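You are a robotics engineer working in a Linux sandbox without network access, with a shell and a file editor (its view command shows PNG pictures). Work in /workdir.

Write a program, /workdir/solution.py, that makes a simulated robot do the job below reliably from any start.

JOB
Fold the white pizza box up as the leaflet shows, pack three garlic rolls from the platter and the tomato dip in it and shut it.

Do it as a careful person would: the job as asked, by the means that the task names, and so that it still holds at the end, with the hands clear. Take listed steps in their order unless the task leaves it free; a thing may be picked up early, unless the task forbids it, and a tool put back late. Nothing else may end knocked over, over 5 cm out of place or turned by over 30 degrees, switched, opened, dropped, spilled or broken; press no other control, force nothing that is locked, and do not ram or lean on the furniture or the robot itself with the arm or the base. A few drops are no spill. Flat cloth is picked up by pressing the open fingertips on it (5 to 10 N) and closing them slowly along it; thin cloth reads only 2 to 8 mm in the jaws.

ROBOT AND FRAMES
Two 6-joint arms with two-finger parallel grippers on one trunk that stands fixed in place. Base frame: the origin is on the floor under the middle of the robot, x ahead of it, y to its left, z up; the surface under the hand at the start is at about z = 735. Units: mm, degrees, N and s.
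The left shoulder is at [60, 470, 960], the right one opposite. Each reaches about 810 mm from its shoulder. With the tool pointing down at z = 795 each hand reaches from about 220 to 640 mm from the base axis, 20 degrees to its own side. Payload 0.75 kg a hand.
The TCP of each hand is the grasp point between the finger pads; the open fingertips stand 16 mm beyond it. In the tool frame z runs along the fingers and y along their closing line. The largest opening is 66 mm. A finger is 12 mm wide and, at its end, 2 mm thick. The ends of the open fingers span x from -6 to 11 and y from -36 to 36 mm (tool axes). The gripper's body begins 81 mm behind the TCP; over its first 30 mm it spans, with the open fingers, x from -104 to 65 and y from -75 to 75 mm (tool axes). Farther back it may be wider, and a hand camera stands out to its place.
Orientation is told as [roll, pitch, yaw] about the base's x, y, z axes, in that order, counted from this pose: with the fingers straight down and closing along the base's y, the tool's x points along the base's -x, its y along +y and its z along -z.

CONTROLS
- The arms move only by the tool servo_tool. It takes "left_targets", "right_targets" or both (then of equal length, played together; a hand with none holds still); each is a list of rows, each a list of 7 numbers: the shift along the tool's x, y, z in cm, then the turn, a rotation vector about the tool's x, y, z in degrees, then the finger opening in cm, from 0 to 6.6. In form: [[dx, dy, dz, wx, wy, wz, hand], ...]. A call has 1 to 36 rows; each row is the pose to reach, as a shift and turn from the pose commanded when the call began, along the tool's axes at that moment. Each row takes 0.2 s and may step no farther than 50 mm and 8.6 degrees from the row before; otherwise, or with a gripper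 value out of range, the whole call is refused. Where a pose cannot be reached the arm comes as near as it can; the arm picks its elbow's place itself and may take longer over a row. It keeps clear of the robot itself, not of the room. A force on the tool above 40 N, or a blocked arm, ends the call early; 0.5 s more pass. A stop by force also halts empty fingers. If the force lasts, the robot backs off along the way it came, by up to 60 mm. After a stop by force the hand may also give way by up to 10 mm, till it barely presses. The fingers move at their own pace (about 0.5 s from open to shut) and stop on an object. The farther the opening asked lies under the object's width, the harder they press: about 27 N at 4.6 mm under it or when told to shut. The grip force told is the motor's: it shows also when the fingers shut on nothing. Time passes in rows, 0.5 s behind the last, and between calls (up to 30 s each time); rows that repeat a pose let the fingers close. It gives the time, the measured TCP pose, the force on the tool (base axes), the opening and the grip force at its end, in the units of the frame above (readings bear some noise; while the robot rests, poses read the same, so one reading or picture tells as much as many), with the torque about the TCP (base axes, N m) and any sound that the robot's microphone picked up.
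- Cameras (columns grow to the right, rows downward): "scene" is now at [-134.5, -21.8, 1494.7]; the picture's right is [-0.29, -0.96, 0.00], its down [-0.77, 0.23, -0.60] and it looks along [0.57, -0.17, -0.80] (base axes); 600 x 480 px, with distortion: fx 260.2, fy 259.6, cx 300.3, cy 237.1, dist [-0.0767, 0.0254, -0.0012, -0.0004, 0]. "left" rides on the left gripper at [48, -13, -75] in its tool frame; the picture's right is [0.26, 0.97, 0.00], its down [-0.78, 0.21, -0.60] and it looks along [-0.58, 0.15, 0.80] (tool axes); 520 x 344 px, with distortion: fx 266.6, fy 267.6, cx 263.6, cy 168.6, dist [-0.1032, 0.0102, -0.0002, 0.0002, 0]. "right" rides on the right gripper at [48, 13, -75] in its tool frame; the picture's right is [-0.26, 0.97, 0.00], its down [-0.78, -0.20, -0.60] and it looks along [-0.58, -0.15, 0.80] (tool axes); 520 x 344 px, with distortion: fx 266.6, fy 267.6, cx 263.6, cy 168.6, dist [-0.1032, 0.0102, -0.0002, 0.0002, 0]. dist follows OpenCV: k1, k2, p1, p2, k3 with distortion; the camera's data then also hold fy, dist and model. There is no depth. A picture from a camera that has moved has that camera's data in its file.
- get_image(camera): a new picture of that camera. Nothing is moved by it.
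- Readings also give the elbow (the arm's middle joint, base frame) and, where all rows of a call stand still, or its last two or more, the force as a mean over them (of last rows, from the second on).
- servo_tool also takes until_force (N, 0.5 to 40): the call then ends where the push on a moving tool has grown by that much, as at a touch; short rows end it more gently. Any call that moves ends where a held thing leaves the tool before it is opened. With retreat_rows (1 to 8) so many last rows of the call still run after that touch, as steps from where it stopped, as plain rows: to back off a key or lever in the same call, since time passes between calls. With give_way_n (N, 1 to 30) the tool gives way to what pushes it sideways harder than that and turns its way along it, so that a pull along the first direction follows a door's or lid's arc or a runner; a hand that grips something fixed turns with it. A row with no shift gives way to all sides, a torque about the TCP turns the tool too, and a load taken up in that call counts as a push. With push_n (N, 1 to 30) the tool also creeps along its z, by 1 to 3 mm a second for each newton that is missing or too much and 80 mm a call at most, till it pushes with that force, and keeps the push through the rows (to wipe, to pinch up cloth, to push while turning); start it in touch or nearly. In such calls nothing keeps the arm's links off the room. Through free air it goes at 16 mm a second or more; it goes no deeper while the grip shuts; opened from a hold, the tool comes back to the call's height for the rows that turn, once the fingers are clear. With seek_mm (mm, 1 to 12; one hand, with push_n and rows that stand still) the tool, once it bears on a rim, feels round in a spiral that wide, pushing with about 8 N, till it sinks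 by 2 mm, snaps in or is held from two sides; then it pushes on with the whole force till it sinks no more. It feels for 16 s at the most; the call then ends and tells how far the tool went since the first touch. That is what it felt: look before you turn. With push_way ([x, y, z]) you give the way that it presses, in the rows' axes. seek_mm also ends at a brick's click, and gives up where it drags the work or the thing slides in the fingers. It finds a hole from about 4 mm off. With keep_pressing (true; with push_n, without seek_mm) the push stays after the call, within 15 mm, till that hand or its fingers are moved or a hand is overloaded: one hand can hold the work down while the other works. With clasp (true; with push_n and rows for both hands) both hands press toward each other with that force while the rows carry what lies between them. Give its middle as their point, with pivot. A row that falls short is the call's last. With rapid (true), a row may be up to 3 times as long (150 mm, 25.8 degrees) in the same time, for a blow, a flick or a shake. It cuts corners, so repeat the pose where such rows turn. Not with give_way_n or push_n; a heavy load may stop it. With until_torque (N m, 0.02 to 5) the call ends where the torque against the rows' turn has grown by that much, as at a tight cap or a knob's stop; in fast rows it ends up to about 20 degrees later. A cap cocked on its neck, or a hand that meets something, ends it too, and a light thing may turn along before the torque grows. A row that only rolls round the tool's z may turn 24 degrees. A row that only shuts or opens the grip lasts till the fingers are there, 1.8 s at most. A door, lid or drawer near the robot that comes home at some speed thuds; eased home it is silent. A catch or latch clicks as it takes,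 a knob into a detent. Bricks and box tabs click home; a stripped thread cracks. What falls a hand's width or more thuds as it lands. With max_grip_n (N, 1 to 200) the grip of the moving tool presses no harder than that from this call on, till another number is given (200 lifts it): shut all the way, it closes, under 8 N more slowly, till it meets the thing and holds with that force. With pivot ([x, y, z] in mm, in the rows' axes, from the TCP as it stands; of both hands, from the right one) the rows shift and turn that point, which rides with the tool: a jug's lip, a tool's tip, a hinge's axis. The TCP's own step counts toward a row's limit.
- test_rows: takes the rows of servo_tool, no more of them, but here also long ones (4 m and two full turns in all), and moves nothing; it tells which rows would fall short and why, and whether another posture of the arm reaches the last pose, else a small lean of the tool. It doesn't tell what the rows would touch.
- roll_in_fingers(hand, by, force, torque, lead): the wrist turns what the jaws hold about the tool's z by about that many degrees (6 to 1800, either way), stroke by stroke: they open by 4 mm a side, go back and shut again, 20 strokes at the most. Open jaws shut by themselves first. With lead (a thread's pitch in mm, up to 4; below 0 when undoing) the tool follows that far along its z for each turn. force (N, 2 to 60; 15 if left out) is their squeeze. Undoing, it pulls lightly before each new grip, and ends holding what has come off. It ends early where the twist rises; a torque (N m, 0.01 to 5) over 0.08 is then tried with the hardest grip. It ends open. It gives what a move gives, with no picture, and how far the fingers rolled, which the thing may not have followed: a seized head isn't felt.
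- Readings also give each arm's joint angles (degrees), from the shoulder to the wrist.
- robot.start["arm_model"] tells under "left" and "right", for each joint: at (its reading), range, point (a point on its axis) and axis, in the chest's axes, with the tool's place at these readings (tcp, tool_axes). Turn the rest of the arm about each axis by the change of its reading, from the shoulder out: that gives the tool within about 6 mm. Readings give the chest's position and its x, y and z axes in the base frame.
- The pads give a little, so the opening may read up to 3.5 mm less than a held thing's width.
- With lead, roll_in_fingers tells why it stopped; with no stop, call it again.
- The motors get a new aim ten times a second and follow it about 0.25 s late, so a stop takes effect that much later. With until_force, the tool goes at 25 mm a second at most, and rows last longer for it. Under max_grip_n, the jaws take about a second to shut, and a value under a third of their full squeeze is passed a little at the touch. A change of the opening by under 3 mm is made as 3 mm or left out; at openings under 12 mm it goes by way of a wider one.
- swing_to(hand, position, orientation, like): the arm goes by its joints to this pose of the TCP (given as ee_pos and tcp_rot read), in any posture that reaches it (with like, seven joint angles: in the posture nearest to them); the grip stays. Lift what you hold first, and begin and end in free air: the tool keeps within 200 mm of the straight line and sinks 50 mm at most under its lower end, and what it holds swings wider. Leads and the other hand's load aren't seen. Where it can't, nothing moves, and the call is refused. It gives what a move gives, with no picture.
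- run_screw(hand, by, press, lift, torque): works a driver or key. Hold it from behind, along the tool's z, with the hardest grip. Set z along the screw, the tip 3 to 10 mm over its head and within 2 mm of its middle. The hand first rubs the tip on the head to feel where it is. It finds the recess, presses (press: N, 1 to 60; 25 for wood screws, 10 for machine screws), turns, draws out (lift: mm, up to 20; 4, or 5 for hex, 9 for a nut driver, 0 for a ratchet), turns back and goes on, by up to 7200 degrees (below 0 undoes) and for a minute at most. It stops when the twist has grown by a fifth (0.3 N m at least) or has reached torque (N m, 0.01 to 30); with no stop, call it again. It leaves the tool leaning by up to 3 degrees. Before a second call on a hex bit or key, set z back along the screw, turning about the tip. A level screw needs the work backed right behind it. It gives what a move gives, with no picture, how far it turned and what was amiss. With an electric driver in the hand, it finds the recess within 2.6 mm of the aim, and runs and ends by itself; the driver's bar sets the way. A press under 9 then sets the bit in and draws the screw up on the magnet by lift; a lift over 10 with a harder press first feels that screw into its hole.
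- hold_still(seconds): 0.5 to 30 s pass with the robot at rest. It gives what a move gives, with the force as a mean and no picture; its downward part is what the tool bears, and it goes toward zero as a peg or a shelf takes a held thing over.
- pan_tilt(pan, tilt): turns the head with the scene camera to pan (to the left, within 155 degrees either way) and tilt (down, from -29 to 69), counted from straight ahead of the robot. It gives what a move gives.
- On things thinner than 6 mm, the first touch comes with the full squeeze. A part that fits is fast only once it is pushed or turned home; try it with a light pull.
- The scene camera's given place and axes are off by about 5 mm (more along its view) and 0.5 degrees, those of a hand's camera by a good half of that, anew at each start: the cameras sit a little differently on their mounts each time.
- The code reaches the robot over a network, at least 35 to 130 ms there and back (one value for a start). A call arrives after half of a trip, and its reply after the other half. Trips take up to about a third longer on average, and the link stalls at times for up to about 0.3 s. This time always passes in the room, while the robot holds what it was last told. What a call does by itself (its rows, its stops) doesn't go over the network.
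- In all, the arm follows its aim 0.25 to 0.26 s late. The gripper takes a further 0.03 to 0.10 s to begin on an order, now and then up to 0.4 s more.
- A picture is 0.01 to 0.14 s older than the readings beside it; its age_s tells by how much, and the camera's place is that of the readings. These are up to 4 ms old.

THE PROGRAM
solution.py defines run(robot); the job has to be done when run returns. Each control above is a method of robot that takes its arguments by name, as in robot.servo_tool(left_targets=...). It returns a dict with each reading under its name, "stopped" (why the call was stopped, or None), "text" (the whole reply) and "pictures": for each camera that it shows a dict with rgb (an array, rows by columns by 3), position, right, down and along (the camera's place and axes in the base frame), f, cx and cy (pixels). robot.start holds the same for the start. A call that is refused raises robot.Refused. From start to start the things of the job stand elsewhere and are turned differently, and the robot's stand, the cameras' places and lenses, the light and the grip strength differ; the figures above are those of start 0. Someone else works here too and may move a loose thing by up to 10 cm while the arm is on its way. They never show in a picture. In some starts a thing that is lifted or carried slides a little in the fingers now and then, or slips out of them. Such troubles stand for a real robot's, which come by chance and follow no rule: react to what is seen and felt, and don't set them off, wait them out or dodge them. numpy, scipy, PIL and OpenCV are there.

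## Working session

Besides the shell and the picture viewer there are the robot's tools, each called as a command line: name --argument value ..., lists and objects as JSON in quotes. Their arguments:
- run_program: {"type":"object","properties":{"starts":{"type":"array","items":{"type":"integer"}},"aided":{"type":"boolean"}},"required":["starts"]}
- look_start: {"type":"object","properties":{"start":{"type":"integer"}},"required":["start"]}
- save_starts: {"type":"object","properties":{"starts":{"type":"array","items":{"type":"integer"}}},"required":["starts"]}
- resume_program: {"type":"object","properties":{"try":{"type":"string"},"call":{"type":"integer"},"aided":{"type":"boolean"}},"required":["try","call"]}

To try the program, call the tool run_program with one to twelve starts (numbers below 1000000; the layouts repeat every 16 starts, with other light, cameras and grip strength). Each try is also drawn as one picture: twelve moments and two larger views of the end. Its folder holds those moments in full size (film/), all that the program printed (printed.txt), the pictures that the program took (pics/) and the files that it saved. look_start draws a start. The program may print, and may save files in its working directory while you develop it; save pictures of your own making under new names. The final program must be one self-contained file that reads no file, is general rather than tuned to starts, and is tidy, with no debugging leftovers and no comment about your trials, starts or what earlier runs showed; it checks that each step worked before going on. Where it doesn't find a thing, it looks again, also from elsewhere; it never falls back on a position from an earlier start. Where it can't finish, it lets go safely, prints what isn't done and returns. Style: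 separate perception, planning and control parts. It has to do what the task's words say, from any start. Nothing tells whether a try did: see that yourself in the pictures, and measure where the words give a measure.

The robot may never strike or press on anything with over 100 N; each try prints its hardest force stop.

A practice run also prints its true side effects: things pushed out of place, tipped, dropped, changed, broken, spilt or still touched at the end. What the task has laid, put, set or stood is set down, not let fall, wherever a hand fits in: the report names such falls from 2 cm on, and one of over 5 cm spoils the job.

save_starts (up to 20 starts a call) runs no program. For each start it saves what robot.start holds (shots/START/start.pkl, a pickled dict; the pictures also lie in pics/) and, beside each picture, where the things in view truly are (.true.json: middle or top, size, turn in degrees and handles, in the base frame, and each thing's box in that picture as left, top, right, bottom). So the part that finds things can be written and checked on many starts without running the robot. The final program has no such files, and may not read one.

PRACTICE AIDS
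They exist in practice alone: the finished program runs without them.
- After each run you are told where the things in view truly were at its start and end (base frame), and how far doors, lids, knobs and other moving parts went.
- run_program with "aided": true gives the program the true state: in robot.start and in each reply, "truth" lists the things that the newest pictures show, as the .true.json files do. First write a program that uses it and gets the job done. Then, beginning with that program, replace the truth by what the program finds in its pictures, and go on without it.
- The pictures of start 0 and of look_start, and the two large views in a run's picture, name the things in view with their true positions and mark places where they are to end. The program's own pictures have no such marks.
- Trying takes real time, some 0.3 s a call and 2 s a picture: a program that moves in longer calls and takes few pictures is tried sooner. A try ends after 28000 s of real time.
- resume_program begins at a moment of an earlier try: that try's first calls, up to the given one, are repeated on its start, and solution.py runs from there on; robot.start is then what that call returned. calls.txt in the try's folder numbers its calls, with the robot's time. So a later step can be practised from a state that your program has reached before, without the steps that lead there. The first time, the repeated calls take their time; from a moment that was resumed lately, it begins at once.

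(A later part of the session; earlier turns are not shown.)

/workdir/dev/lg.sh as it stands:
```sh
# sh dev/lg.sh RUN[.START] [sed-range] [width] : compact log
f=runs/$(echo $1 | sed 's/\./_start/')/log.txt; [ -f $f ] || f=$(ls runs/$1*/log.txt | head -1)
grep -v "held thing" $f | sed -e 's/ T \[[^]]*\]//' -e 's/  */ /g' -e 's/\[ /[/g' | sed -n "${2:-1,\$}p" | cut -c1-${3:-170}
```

```bash
cd /workdir; for r in 042.1 042.10 042.6 043.11 043.13 043.20 043.3 043.7 043.8; do echo == $r; sh dev/lg.sh $r | sed -n '/^## 2/,/^## 3/p' | grep -e ' press' -e dwell -e STOP | sed -e 's/^[0-9]* [0-9]*s //' -e 's/g [0-9]*\/[0-9]* | ([^)]*)//' -e 's/Eff=[-0-9]*//' | tr '\n' ';' | sed -e 's/press //g' -e 's/  */ /g'; echo; done
```

```text
== 042.1
 STOP 55 ['pressing:1299', 'lift:1305'] row 5 (left hand): the force on the tool passed its limit at 40 N (th;tip [28 31 28] F [7 -3 15] Sf=145 Sn=38;tip [24 31 22] F [8 -5 17] Sf=154 Sn=38;tip [21 32 17] F [8 -4 22] Sf=161 Sn=38;dwell tip [20 32 17] F [10 -6 22] Sf=161 Sn=38;tip [-25 38 21] F [-1 2 1] Sf=92 Sn=38;tip [-25 43 9] F [0 2 1] Sf=92 Sn=38;tip [-25 44 5] F [-1 1 5] Sf=92 Sn=38;tip [-25 44 4] F [-2 4 12] Sf=92 Sn=38;tip [-25 44 4] F [-4 7 24] Sf=92 Sn=38;dwell tip [-25 44 4] F [-3 6 23] Sf=92 Sn=38;tip [-33 31 26] F [-9 4 20] Sf=92 Sn=148;dwell tip [-31 31 22] F [-5 0 8] Sf=92 Sn=155;
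== 042.10
 STOP 56 ['<genexpr>:1118', 'insist:1118'] row 2 (left hand): the force on the tool passed its limit at 46 N (th;tip [31 31 28] F [5 0 19] Sf=146 Sn=61;tip [27 32 18] F [8 -2 20] Sf=160 Sn=61;dwell tip [27 32 18] F [8 -2 21] Sf=161 Sn=61;tip [-27 27 29] F [-6 4 21] Sf=91 Sn=148;dwell tip [-25 27 25] F [-3 -1 9] Sf=91 Sn=154;
== 042.6
tip [33 24 27] F [8 -1 18] Sf=146 Sn=36;tip [29 24 20] F [10 -3 17] Sf=157 Sn=36;tip [28 24 17] F [8 0 27] Sf=162 Sn=36;dwell tip [28 24 17] F [9 -2 28] Sf=162 Sn=36;tip [-30 17 27] F [-8 2 14] Sf=92 Sn=149;tip [-26 17 19] F [-5 0 18] Sf=92 Sn=161;tip [-26 17 18] F [-7 1 23] Sf=92 Sn=161;dwell tip [-26 17 18] F [-7 0 24] Sf=92 Sn=162;
== 043.11
 STOP 52 ['pressing:1371', 'lift:1377'] row 6 (left hand): the force on the tool passed its limit at 41 N (th;tip [27 29 26] F [8 -1 18] Sf=146 Sn=50;tip [22 30 17] F [9 -2 20] Sf=160 Sn=50;tip [21 29 16] F [7 -1 28] Sf=162 Sn=50;dwell tip [22 29 16] F [7 -1 28] Sf=162 Sn=50;tip [-28 27 29] F [-7 5 20] Sf=92 Sn=149;tip [-24 27 21] F [-5 1 20] Sf=92 Sn=160;tip [-23 27 20] F [-7 3 27] Sf=92 Sn=161;dwell tip [-23 27 20] F [-7 4 27] Sf=92 Sn=161;
== 043.13
tip [23 32 28] F [6 -1 18] Sf=148 Sn=46;tip [18 33 18] F [8 -4 19] Sf=161 Sn=46;tip [18 33 17] F [6 -1 29] Sf=162 Sn=46;dwell tip [19 33 17] F [7 -2 29] Sf=162 Sn=46;tip [-26 27 29] F [-7 5 20] Sf=93 Sn=149;tip [-22 28 20] F [-3 2 19] Sf=93 Sn=161;tip [-22 27 19] F [-5 3 25] Sf=93 Sn=162;dwell tip [-22 27 19] F [-4 2 25] Sf=93 Sn=162;
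== 043.20
 86 156s tip [23 33 27] F [10 -4 14] Sf=146 Sn=49; 87 157s tip [17 33 17] F [10 -5 17] Sf=160 Sn=49; 88 158s tip [17 33 16] F [7 -2 30] Sf=162 Sn=49; 89 161s dwell tip [18 33 16] F [8 -1 27] Sf=162 Sn=49; 94 173s tip [-31 33 28] F [-7 4 20] Sf=93 Sn=149; 95 174s tip [-27 33 19] F [-3 -1 20] Sf=93 Sn=161; 96 175s tip [-27 32 18] F [-4 0 24] Sf=93 Sn=162; 97 176s tip [-26 32 18] F [-5 2 32] Sf=93 Sn=162; 98 179s dwell tip [-27 32 18] F [-5 1 31] Sf=93 Sn=162;
== 043.3
tip [29 30 28] F [8 -3 19] Sf=147 Sn=47;tip [24 30 18] F [8 -4 20] Sf=161 Sn=47;tip [24 30 18] F [6 -2 27] Sf=162 Sn=47;dwell tip [24 30 17] F [6 -2 30] Sf=162 Sn=47;tip [-27 33 27] F [-8 4 22] Sf=93 Sn=151;tip [-23 32 20] F [-6 2 24] Sf=93 Sn=161;tip [-23 32 19] F [-7 5 32] Sf=93 Sn=162;dwell tip [-23 32 19] F [-7 5 32] Sf=93 Sn=162;
== 043.7
 STOP 75 ['pressing:1371', 'lift:1377'] row 6 (left hand): the force on the tool passed its limit at 40 N (th;tip [26 30 27] F [7 -2 17] Sf=146 Sn=50;tip [20 30 17] F [8 -5 18] Sf=161 Sn=50;tip [20 29 16] F [6 0 31] Sf=162 Sn=50;dwell tip [20 29 16] F [6 -2 29] Sf=162 Sn=50;tip [-27 24 29] F [-6 3 20] Sf=93 Sn=150;tip [-23 24 20] F [-4 -1 17] Sf=93 Sn=161;tip [-23 25 19] F [-5 0 23] Sf=93 Sn=162;tip [-22 24 19] F [-5 2 30] Sf=93 Sn=162;dwell tip [-21 24 19] F [-5 3 30] Sf=93 Sn=162;
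== 043.8
 STOP 62 ['pressing:1371', 'stroke:1395'] row 4 (left hand): the force on the tool passed its limit at 40 N (th; STOP 73 ['<genexpr>:1176', 'insist:1176'] row 4 (left hand): the force on the tool passed its limit at 48 N (th;tip [30 24 29] F [4 1 20] Sf=148 Sn=48;tip [25 24 20] F [9 -3 18] Sf=161 Sn=48;tip [25 24 19] F [7 0 28] Sf=162 Sn=48;dwell tip [25 24 19] F [6 0 29] Sf=162 Sn=48;tip [-24 22 29] F [-6 4 17] Sf=93 Sn=148;tip [-20 22 21] F [-3 -1 17] Sf=93 Sn=160;tip [-19 22 20] F [-6 3 27] Sf=93 Sn=161;dwell tip [-19 22 20] F [-6 3 27] Sf=93 Sn=161;
```

```bash
cd /workdir; for r in 043.2 043.5 ; do echo == $r; sh dev/lg.sh $r | sed -n '/^## 2/,/^## 3/p' | head -46 | cut -c1-140; done
```

```text
== 043.2
## 2 fold the sides up n=31 t=48
 33 51s hover near side fit 127 0.95 d(3,-3,-1) | (400,184,9) 
 36 55s down tip [-72 -2 3] F [2 -3 24] g 65/0 | (400,184,9) 
 37 57s squeeze tip [-74 -2 2] F [-2 -2 29] g 62/6 | (398,184,9) 
 39 61s lean 12 p25 tip [-74 -2 3] F [-2 -1 26] g 58/14 | (398,184,9) Sn=14
 40 64s lean 20 p28 tip [-73 -1 3] F [1 -3 23] g 44/0 | (396,184,9) Sn=4
 43 68s set fit 140 0.92 d(4,-5,-1) | (397,184,9) Sn=4
 46 73s down tip [-73 -2 3] F [2 -2 29] g 65/0 | (397,184,9) Sn=4
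 47 75s squeeze tip [-77 -3 3] F [0 -1 28] g 55/13 | (394,184,9) Sn=4
 48 77s lean 18 p22 tip [-77 -3 3] F [-3 1 26] g 54/13 | (394,184,9) Sn=26
 49 80s lean 36 p21 tip [-81 -2 4] F [-5 4 28] g 50/11 | (394,184,9) Sn=43
 50 82s lean 54 p19 tip [-80 -2 3] F [-7 5 30] g 50/11 | (394,184,9) Sn=61
 53 87s set fit 127 0.92 d(3,-5,-0) | (401,185,9) Sn=28
 56 93s down tip [-69 -3 2] F [0 -2 25] g 65/0 | (401,185,9) Sn=28
 57 94s squeeze tip [-69 -3 3] F [1 -4 25] g 56/12 | (400,185,9) Sn=28
 58 96s lean 17 p25 tip [-73 -2 3] F [-2 -2 25] g 50/10 | (400,185,9) Sn=48
 STOP 59 ['pressing:1371', 'stroke:1395'] row 7 (left hand): the force on the tool passed its limit at 43 N (th
 60 99s close tip [-91 -3 8] F [0 -1 2] g 42/0 | (416,185,8) Sn=26
 63 103s set fit 128 0.91 d(0,-5,0) !Sn=26 | (419,186,8) Sn=19
 66 109s down tip [-71 -3 2] F [0 -2 24] g 65/0 | (419,186,8) Sn=19
 67 111s squeeze tip [-70 -3 2] F [3 -4 25] g 58/13 | (418,186,8) Sn=19
 68 113s lean 17 p26 tip [-72 -3 3] F [-1 -2 24] g 54/9 | (418,186,8) Sn=40
 STOP 69 ['pressing:1371', 'stroke:1395'] row 6 (left hand): the force on the tool passed its limit at 42 N (th
 70 115s close tip [-86 -2 8] F [0 0 1] g 46/0 | (428,185,8) Sn=26
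 73 120s set fit 131 0.94 d(1,-5,1) | (431,186,7) Sn=19
 76 125s down tip [-71 -4 2] F [0 -2 26] g 66/0 | (431,186,7) Sn=19
 77 127s squeeze tip [-71 -3 2] F [2 -4 24] g 58/12 | (430,186,7) Sn=18
 78 129s lean 17 p27 tip [-71 -3 3] F [0 -2 23] g 56/10 | (430,186,7) Sn=39
 STOP 79 ['pressing:1371', 'stroke:1395'] row 7 (left hand): the force on the tool passed its limit at 48 N (th
 80 131s close tip [-85 -3 7] F [0 0 0] g 46/0 | (440,185,7) Sn=25
 83 136s set fit 129 0.91 d(1,-5,-0) !Sn=25 | (443,185,7) Sn=18
 86 141s down tip [-70 -1 2] F [0 0 27] g 66/0 | (443,185,7) Sn=18
 87 143s squeeze tip [-70 -2 2] F [2 -4 26] g 59/14 | (442,185,6) Sn=18
 88 145s lean 17 p25 tip [-73 -1 3] F [0 0 24] g 54/10 | (442,185,6) Sn=38
 STOP 89 ['pressing:1371', 'stroke:1395'] row 6 (left hand): the force on the tool passed its limit at 44 N (th
 90 148s close tip [-86 -1 8] F [-1 0 2] g 46/0 | (451,183,6) Sn=25
 93 152s set fit 121 0.86 d(0,-4,1) !Sn=27 | (453,183,6) Sn=17
 96 158s down tip [-70 -2 2] F [0 -1 27] g 66/0 | (453,183,6) Sn=17
 97 159s squeeze tip [-71 -2 2] F [1 -3 28] g 58/13 | (452,183,6) Sn=17
 98 161s lean 17 p25 tip [-72 -2 3] F [-1 0 23] g 56/10 | (452,183,6) Sn=37
 STOP 99 ['pressing:1371', 'stroke:1395'] row 7 (left hand): the force on the tool passed its limit at 42 N (th
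100 164s close tip [-87 -3 5] F [1 -3 1] g 46/0 | (463,183,6) Sn=23
103 168s set fit 127 0.89 d(0,-5,1) !Sn=26 | (466,184,5) Sn=17
107 175s FAILED fold the sides up: the near side would not bend tip [-116 -4 207] F [0 1 -2] g 66/0 | (466,184,5) Sn=17
== 043.5
## 2 fold the sides up n=44 t=65
 46 68s hover near side fit 122 0.84 d(5,-4,-0) | (399,185,8) 
 49 72s down tip [-70 -4 3] F [2 -3 26] g 66/0 | (399,185,8) 
 50 74s squeeze tip [-71 -4 3] F [3 -3 20] g 58/9 | (398,185,8) 
 52 78s lean 12 p29 tip [-71 -5 3] F [-2 -1 28] g 58/14 | (398,185,8) Sn=15
 53 80s lean 20 p27 tip [-72 -5 4] F [-1 1 30] g 56/12 | (398,185,8) Sn=24
 54 82s lean 28 p27 tip [-78 -5 4] F [-3 0 26] g 50/16 | (398,185,8) Sn=30
 57 86s set fit 123 0.84 d(4,-6,1) | (399,186,7) Sn=9
 60 91s down tip [-69 -6 3] F [1 -4 24] g 66/0 | (399,186,7) Sn=9
 61 92s squeeze tip [-69 -5 3] F [-1 -3 25] g 59/12 | (397,186,8) Sn=9
 62 95s lean 18 p24 tip [-70 -6 4] F [-4 -1 26] g 58/12 | (397,186,8) Sn=32
 63 97s lean 36 p23 tip [-71 -6 5] F [-4 0 29] g 54/9 | (397,186,8) Sn=52
 64 98s lean 54 p21 tip [-77 -6 5] F [-8 3 29] g 49/13 | (397,186,8) Sn=66
 67 104s set fit 113 0.81 d(3,-5,-0) | (404,186,8) Sn=31
 70 110s down tip [-68 -3 3] F [0 -1 25] g 66/0 | (404,186,8) Sn=31
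 71 112s squeeze tip [-68 -4 3] F [4 -2 24] g 53/12 | (402,186,7) Sn=31
 72 114s lean 17 p26 tip [-71 -5 4] F [-1 0 24] g 46/10 | (402,186,7) Sn=52
 STOP 73 ['pressing:1371', 'stroke:1395'] row 7 (left hand): the force on the tool passed its limit at 44 N (th
 74 116s close tip [-83 -6 7] F [-1 1 4] g 43/7 | (415,187,6) Sn=34
 77 120s set fit 120 0.87 d(2,-5,0) | (415,187,7) Sn=23
 80 126s down tip [-66 -5 3] F [-1 -2 28] g 66/0 | (415,187,7) Sn=23
 81 127s squeeze tip [-67 -6 3] F [1 -3 25] g 57/11 | (415,187,6) Sn=23
 82 129s lean 17 p25 tip [-67 -7 4] F [-2 0 26] g 55/11 | (415,187,6) Sn=44
 STOP 83 ['pressing:1371', 'stroke:1395'] row 3 (left hand): the force on the tool passed its limit at 48 N (th
 84 131s close tip [-79 -6 5] F [-1 1 3] g 45/6 | (420,187,6) Sn=42
 87 135s set fit 113 0.80 d(2,-5,0) | (425,187,6) Sn=31
 90 141s down tip [-69 -2 3] F [-3 1 32] g 65/0 | (425,187,6) Sn=31
 91 143s squeeze tip [-69 -1 3] F [3 -4 28] g 51/12 | (424,187,6) Sn=31
 92 145s lean 17 p24 tip [-74 -2 4] F [-2 -5 23] g 44/8 | (424,187,6) Sn=51
 STOP 93 ['pressing:1371', 'stroke:1395'] row 6 (left hand): the force on the tool passed its limit at 43 N (th
 94 148s close tip [-85 -3 8] F [0 0 7] g 42/10 | (435,187,5) Sn=32
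 97 152s set fit 111 0.79 d(2,-5,1) | (434,187,5) Sn=23
100 158s down tip [-69 -2 3] F [-1 0 26] g 65/0 | (434,187,5) Sn=23
101 160s squeeze tip [-69 -3 3] F [2 -3 27] g 54/12 | (433,187,5) Sn=23
102 162s lean 17 p24 tip [-74 -3 4] F [-4 -2 24] g 49/10 | (433,187,5) Sn=43
 STOP 103 ['pressing:1371', 'stroke:1395'] row 2 (left hand): the force on the tool passed its limit at 41 N (th
104 164s close tip [-81 -3 7] F [0 1 1] g 45/1 | (437,187,5) Sn=38
107 168s set fit 111 0.78 d(3,-5,0) | (441,187,5) Sn=31
110 175s down tip [-67 -3 3] F [0 0 28] g 66/0 | (441,187,5) Sn=31
111 176s squeeze tip [-68 -3 3] F [0 -2 25] g 53/13 | (440,187,5) Sn=31
112 178s lean 17 p26 tip [-71 -4 4] F [-2 -1 24] g 48/9 | (440,187,5) Sn=52
 STOP 113 ['pressing:1371', 'stroke:1395'] row 6 (left hand): the force on the tool passed its limit at 41 N (th
114 180s close tip [-87 -6 10] F [1 0 4] g 40/4 | (456,187,3) Sn=29
117 184s set fit 119 0.88 d(1,-6,0) !Sn=28 | (460,188,5) Sn=20
121 191s FAILED fold the sides up: the near side would not bend tip [-122 -6 204] F [0 0 -2] g 66/0 | (460,188,5) Sn=20
```

```bash
cd /workdir; for r in 042.1 042.6 042.10 043.3 043.8 043.13 043.20; do echo == $r; sh dev/lg.sh $r | sed -n '/^## 2/,/ hold /p' | sed -e 's/^ *[0-9]* [0-9]*s //' -e 's/the force on.*at//' | awk '/^set|^hover/{ s=$0; sub(/.*\) /,"",s); third=(s ~ /S[nf]=(2[0-9]|3[0-5])( |$)/) ; if (show) print; show=third; next} show && !/^down/{print}' | cut -c1-110; done
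```

```text
== 042.1
squeeze tip [-75 2 3] F [4 -5 22] g 46/7 | (404,170,11) Sn=45
lean 18 p31 tip [-75 3 3] F [2 -3 21] g 32/2 | (403,170,11) Sn=79
set fit 115 0.76 d(-3,2,1) | (404,170,11) Sn=38
squeeze tip [67 3 2] F [1 -2 28] g 53/8 | (391,171,12) Sf=33 Sn=38
lean 18 p21 tip [66 3 3] F [-1 -1 30] g 40/0 | (391,171,12) Sf=69 Sn=38
set fit 75 0.64 d(-3,1,1) | (390,171,12) Sf=32 Sn=38
squeeze tip [65 4 2] F [0 -2 32] g 45/5 | (390,171,12) Sf=48 Sn=38
lean 18 p19 tip [65 4 3] F [-2 -2 28] g 31/0 | (390,171,12) Sf=82 Sn=38
set fit 69 0.58 d(-4,1,1) | (388,171,12) Sf=39 Sn=38
== 042.6
inspect fit 182 0.72 d(-2,-6,0) | (408,198,3) Sn=31
hover near side fit 102 0.70 d(-2,-6,0) | (408,198,3) Sn=31
squeeze tip [-74 -4 4] F [4 -1 21] g 45/6 | (406,198,3) Sn=43
lean 18 p30 tip [-73 -4 5] F [0 -2 23] g 31/1 | (405,198,3) Sn=77
set fit 25 0.16 REJECTED d(-0,-7,0) | (406,199,3) Sn=37
squeeze tip [68 -8 4] F [-1 0 28] g 48/7 | (395,199,4) Sf=45 Sn=36
lean 18 p22 tip [68 -8 4] F [-1 -2 28] g 34/0 | (395,199,4) Sf=80 Sn=36
set fit 64 0.57 d(-1,-7,-0) | (391,199,4) Sf=38 Sn=36
== 042.10
squeeze tip [-72 4 5] F [2 -4 19] g 53/12 | (398,173,12) Sn=31
lean 18 p30 tip [-79 3 5] F [-2 0 25] g 44/8 | (399,174,12) Sn=54
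lean 36 p28 tip [-83 2 6] F [-4 3 31] g 39/12 | (400,174,12) Sn=72
lean 54 p32 tip [-80 2 7] F [-2 -2 22] g 23/0 | (400,174,12) Sn=113
set fit 139 0.89 d(-3,1,-0) | (403,174,12) Sn=62
squeeze tip [69 1 4] F [3 -5 26] g 55/11 | (386,173,13) Sf=32 Sn=61
lean 18 p23 tip [69 1 4] F [0 -4 28] g 41/0 | (386,173,13) Sf=70 Sn=61
set fit 96 0.78 d(-1,-0,0) | (385,173,13) Sf=34 Sn=61
squeeze tip [67 -1 4] F [0 0 30] g 46/5 | (385,173,13) Sf=49 Sn=61
lean 18 p21 tip [67 0 4] F [-1 0 28] g 31/0 | (385,173,13) Sf=84 Sn=61
set fit 87 0.72 d(-2,-1,0) | (382,173,13) Sf=40 Sn=61
== 043.3
squeeze tip [-70 -2 4] F [5 -4 20] g 51/9 | (417,181,8) Sn=38
lean 17 p30 tip [-71 0 4] F [2 -2 22] g 38/3 | (416,181,8) Sn=68
close tip [-72 0 4] F [-1 0 29] g 15/0 | (416,181,8) Sn=96
set fit 114 0.81 d(1,-4,0) | (418,182,8) Sn=48
squeeze tip [69 -1 4] F [4 -3 26] g 55/12 | (401,185,9) Sf=30 Sn=47
lean 17 p23 tip [69 -2 4] F [5 -5 25] g 52/10 | (401,185,9) Sf=53 Sn=47
close tip [80 0 4] F [8 -5 23] g 14/0 | (394,184,10) Sf=89 Sn=47
set fit 81 0.79 d(1,-1,0) | (386,183,10) Sf=46 Sn=47
== 043.8
squeeze tip [-69 -3 3] F [1 -2 26] g 53/11 | (403,188,8) Sn=32
lean 17 p26 tip [-72 -3 4] F [-2 -2 22] g 47/9 | (403,188,8) Sn=54
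 STOP 62 ['pressing:1371', 'stroke:1395'] row 4 (left hand):  40 N (th
close tip [-80 -1 4] F [2 -1 0] g 30/4 | (406,188,8) Sn=69
set fit 130 0.89 d(0,-5,0) | (411,188,8) Sn=35
squeeze tip [-70 -1 4] F [3 -4 19] g 48/7 | (410,188,8) Sn=40
lean 17 p29 tip [-71 -2 4] F [0 -4 24] g 34/0 | (410,188,8) Sn=73
close tip [-71 -1 4] F [-2 -2 30] g 14/0 | (409,188,8) Sn=97
 STOP 73 ['<genexpr>:1176', 'insist:1176'] row 4 (left hand):  48 N (th
set fit 118 0.80 d(-0,-5,-0) | (425,189,7) Sn=49
squeeze tip [73 -9 3] F [-1 1 26] g 53/11 | (413,191,7) Sf=32 Sn=48
lean 17 p24 tip [72 -9 3] F [1 1 26] g 50/11 | (414,191,7) Sf=54 Sn=48
close tip [82 -9 4] F [3 -1 25] g 14/0 | (407,191,7) Sf=88 Sn=48
set fit 74 0.76 d(2,-6,-0) | (399,189,7) Sf=45 Sn=48
== 043.13
squeeze tip [-74 3 2] F [0 -4 25] g 53/12 | (408,183,8) Sn=33
lean 17 p27 tip [-81 5 3] F [-1 -3 21] g 42/7 | (410,184,8) Sn=56
close tip [-83 5 2] F [-7 2 28] g 13/0 | (410,184,8) Sn=90
set fit 117 0.79 d(-5,-0,0) | (419,183,8) Sn=47
squeeze tip [64 1 2] F [5 -5 22] g 56/12 | (411,185,9) Sf=33 Sn=47
lean 17 p23 tip [63 1 2] F [2 -2 29] g 44/3 | (411,185,9) Sf=67 Sn=47
close tip [64 1 3] F [5 -4 26] g 16/2 | (411,185,9) Sf=101 Sn=47
set fit 89 0.87 d(-4,0,0) | (406,184,9) Sf=51 Sn=47
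== 043.20
squeeze tip [-78 4 2] F [3 -4 21] g 48/7 | (416,174,4) Sn=41
lean 17 p29 tip [-78 3 2] F [1 -3 23] g 35/1 | (415,174,3) Sn=74
close tip [-79 3 2] F [-3 -1 34] g 15/0 | (415,174,3) Sn=97
set fit 112 0.81 d(-6,3,1) | (417,174,3) Sn=50
squeeze tip [63 6 1] F [0 -2 27] g 48/5 | (407,176,5) Sf=43 Sn=49
lean 17 p22 tip [63 5 1] F [0 -2 27] g 34/0 | (407,176,5) Sf=77 Sn=49
close tip [63 5 1] F [4 -4 26] g 15/0 | (407,176,5) Sf=99 Sn=49
set fit 84 0.81 d(-6,3,1) | (403,174,5) Sf=50 Sn=49
```

```bash
cd /workdir; cp -r src old/src_043
grep -h ' hold ' runs/04[23]_start*/log.txt | sed -e 's/ T \[[^]]*\]//' -e 's/  */ /g' | cut -d'|' -f1 | cut -d' ' -f3- | awk '{printf "%s; ", $0} END{print ""}' | sed 's/hold tip//g; s/g [0-9]*\/[0-9]*//g' | cut -c1-2600; for r in 043.3 043.7 043.20; do sh dev/lg.sh $r | sed -n '/hover flap/,/^## 6/p' | tail -9 | cut -c1-110; done
```

```text
 [ -4 -50 4] F [14 11 24]  ;  [ -1 -46 4] F [ 8 6 30]  ;  [ 0 -267 6] F [ 1 1 24]  ;  [ -1 -45 4] F [11 9 27]  ;  [ -2 -281 4] F [ 3 4 19]  ;  [-4 68 54] F [ 1 -3 18]  ;  [ -3 -52 2] F [ 9 9 23]  ;  [ -2 -273 4] F [-5 -3 24]  ;  [ -3 -50 2] F [ 9 9 25]  ;  [ -2 -283 2] F [ 0 -1 26]  ;  [ 0 68 56] F [-3 -1 23]  ;  [ 0 68 56] F [-2 1 25]  ;  [ -2 -60 1] F [ 9 11 22]  ;  [ -5 -278 3] F [-5 -5 28]  ;  [ -3 -57 1] F [10 12 25]  ;  [ -5 -292 -1] F [ 2 3 22]  ;  [ 1 57 55] F [-1 0 24]  ;  [ -3 -51 4] F [ 8 8 25]  ;  [ -2 -270 6] F [ 1 -2 21]  ;  [ 3 -53 7] F [10 12 27]  ;  [ -4 -53 5] F [11 11 22]  ;  [ 0 -272 6] F [-2 -3 26]  ;  [ 0 -49 5] F [10 12 25]  ;  [ -21 -276 12] F [0 0 1]  ;  [ -7 -285 4] F [2 5 9]  ;  [ -6 -282 4] F [ 1 2 25]  ; 147s  [ -7 -46 4] F [ 4 5 24]  ;  [ 0 -269 7] F [-5 -4 26]  ;  [ -2 -45 4] F [ 8 7 27]  ;  [ -2 -278 4] F [ 0 -3 26]  ;  [-6 72 54] F [-1 -3 21]  ;  [-10 69 54] F [-1 4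 26]  ;  [ -1 -52 4] F [ 8 8 22]  ;  [ 2 -270 7] F [ 2 2 20]  ;  [ 1 -48 5] F [11 11 24]  ;  [ 4 -283 4] F [ 0 -1 27]  ;  [-1 65 54] F [-4 1 26]  ;  [-2 69 54] F [-5 0 25]  ;  [ -4 -52 5] F [12 10 24]  ;  [ 1 -271 6] F [-3 -2 25]  ;  [ -2 -48 4] F [ 9 9 26]  ;  [ -1 -288 4] F [ 1 1 22]  ;  [-5 68 54] F [-3 0 24]  ;  [-3 70 54] F [-4 1 27]  ;  [ 6 -56 4] F [ 4 5 22]  ;  [ 6 -276 7] F [ 2 2 20]  ;  [ 3 -52 3] F [ 7 6 27]  ;  [ 1 -290 3] F [ 1 2 22]  ; 
384 734s lean 36 p28 tip [0 -285 5] F [4 -8 20] g 43/9 | (384,329,-2) P=52 Wf=99 Wn=100
385 736s lean 54 p29 tip [-2 -288 6] F [5 -10 23] g 41/12 | (385,333,-2) P=68 Wf=99 Wn=100
388 742s set fit 47 0.90 d(-4,-1,0) | (383,336,-2) P=32 Wf=99 Wn=100
391 748s down tip [-1 -278 4] F [4 -6 27] g 58/0 | (383,336,-2) P=32 Wf=99 Wn=100
392 750s squeeze tip [-1 -278 4] F [0 0 32] g 37/5 | (383,336,-2) P=49 Wf=99 Wn=100
393 751s lean 17 p21 tip [-1 -278 4] F [2 -1 25] g 22/0 | (383,336,-2) P=87 Wf=99 Wn=100
394 754s close tip [-1 -277 4] F [4 -9 23] g 14/0 | (383,336,-2) P=98 Wf=99 Wn=100
397 758s set fit 48 0.89 d(-3,0,0) | (383,341,-2) P=50 Wf=99 Wn=100
## 6 raise the back wall and the lid n=398 t=761
397 744s lean 36 p26 tip [-6 -290 4] F [6 -9 20] g 42/7 | (375,331,-1) P=51 Wf=99 Wn=101
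398 746s lean 54 p28 tip [-6 -290 5] F [3 -9 22] g 40/11 | (375,333,-1) P=69 Wf=99 Wn=101
401 751s set fit 47 0.89 d(-7,-2,1) | (374,336,-1) P=33 Wf=99 Wn=101
404 757s down tip [-5 -278 3] F [3 -6 27] g 57/0 | (374,336,-1) P=33 Wf=99 Wn=101
405 759s squeeze tip [-5 -278 2] F [1 -1 30] g 38/4 | (374,336,-1) P=50 Wf=99 Wn=101
406 760s lean 17 p20 tip [-4 -278 3] F [1 0 27] g 23/0 | (373,336,-1) P=87 Wf=99 Wn=101
407 763s close tip [-4 -278 3] F [3 -5 23] g 15/0 | (373,336,-1) P=99 Wf=99 Wn=101
410 767s set fit 48 0.87 d(-6,-2,1) | (373,341,-1) P=51 Wf=99 Wn=101
## 6 raise the back wall and the lid n=411 t=770
335 649s lean 36 p24 tip [-8 -285 3] F [4 -9 22] g 41/10 | (385,336,-1) P=50 Wf=100 Wn=101
336 651s lean 54 p26 tip [-10 -285 3] F [3 -7 23] g 41/11 | (386,339,-1) P=67 Wf=100 Wn=101
339 656s set fit 46 0.88 d(-11,-0,1) | (386,339,-1) P=31 Wf=100 Wn=101
342 662s down tip [-6 -275 1] F [6 -8 24] g 58/0 | (386,339,-1) P=31 Wf=100 Wn=101
343 664s squeeze tip [-6 -275 1] F [1 0 33] g 37/5 | (386,339,-1) P=48 Wf=100 Wn=101
344 666s lean 17 p16 tip [-6 -275 2] F [-1 4 30] g 23/0 | (386,339,-1) P=85 Wf=100 Wn=101
345 668s close tip [-6 -275 2] F [1 -3 25] g 16/0 | (386,339,-1) P=95 Wf=100 Wn=101
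348 672s set fit 47 0.87 d(-10,1,1) | (386,342,-1) P=49 Wf=100 Wn=101
## 6 raise the back wall and the lid n=349 t=675
```

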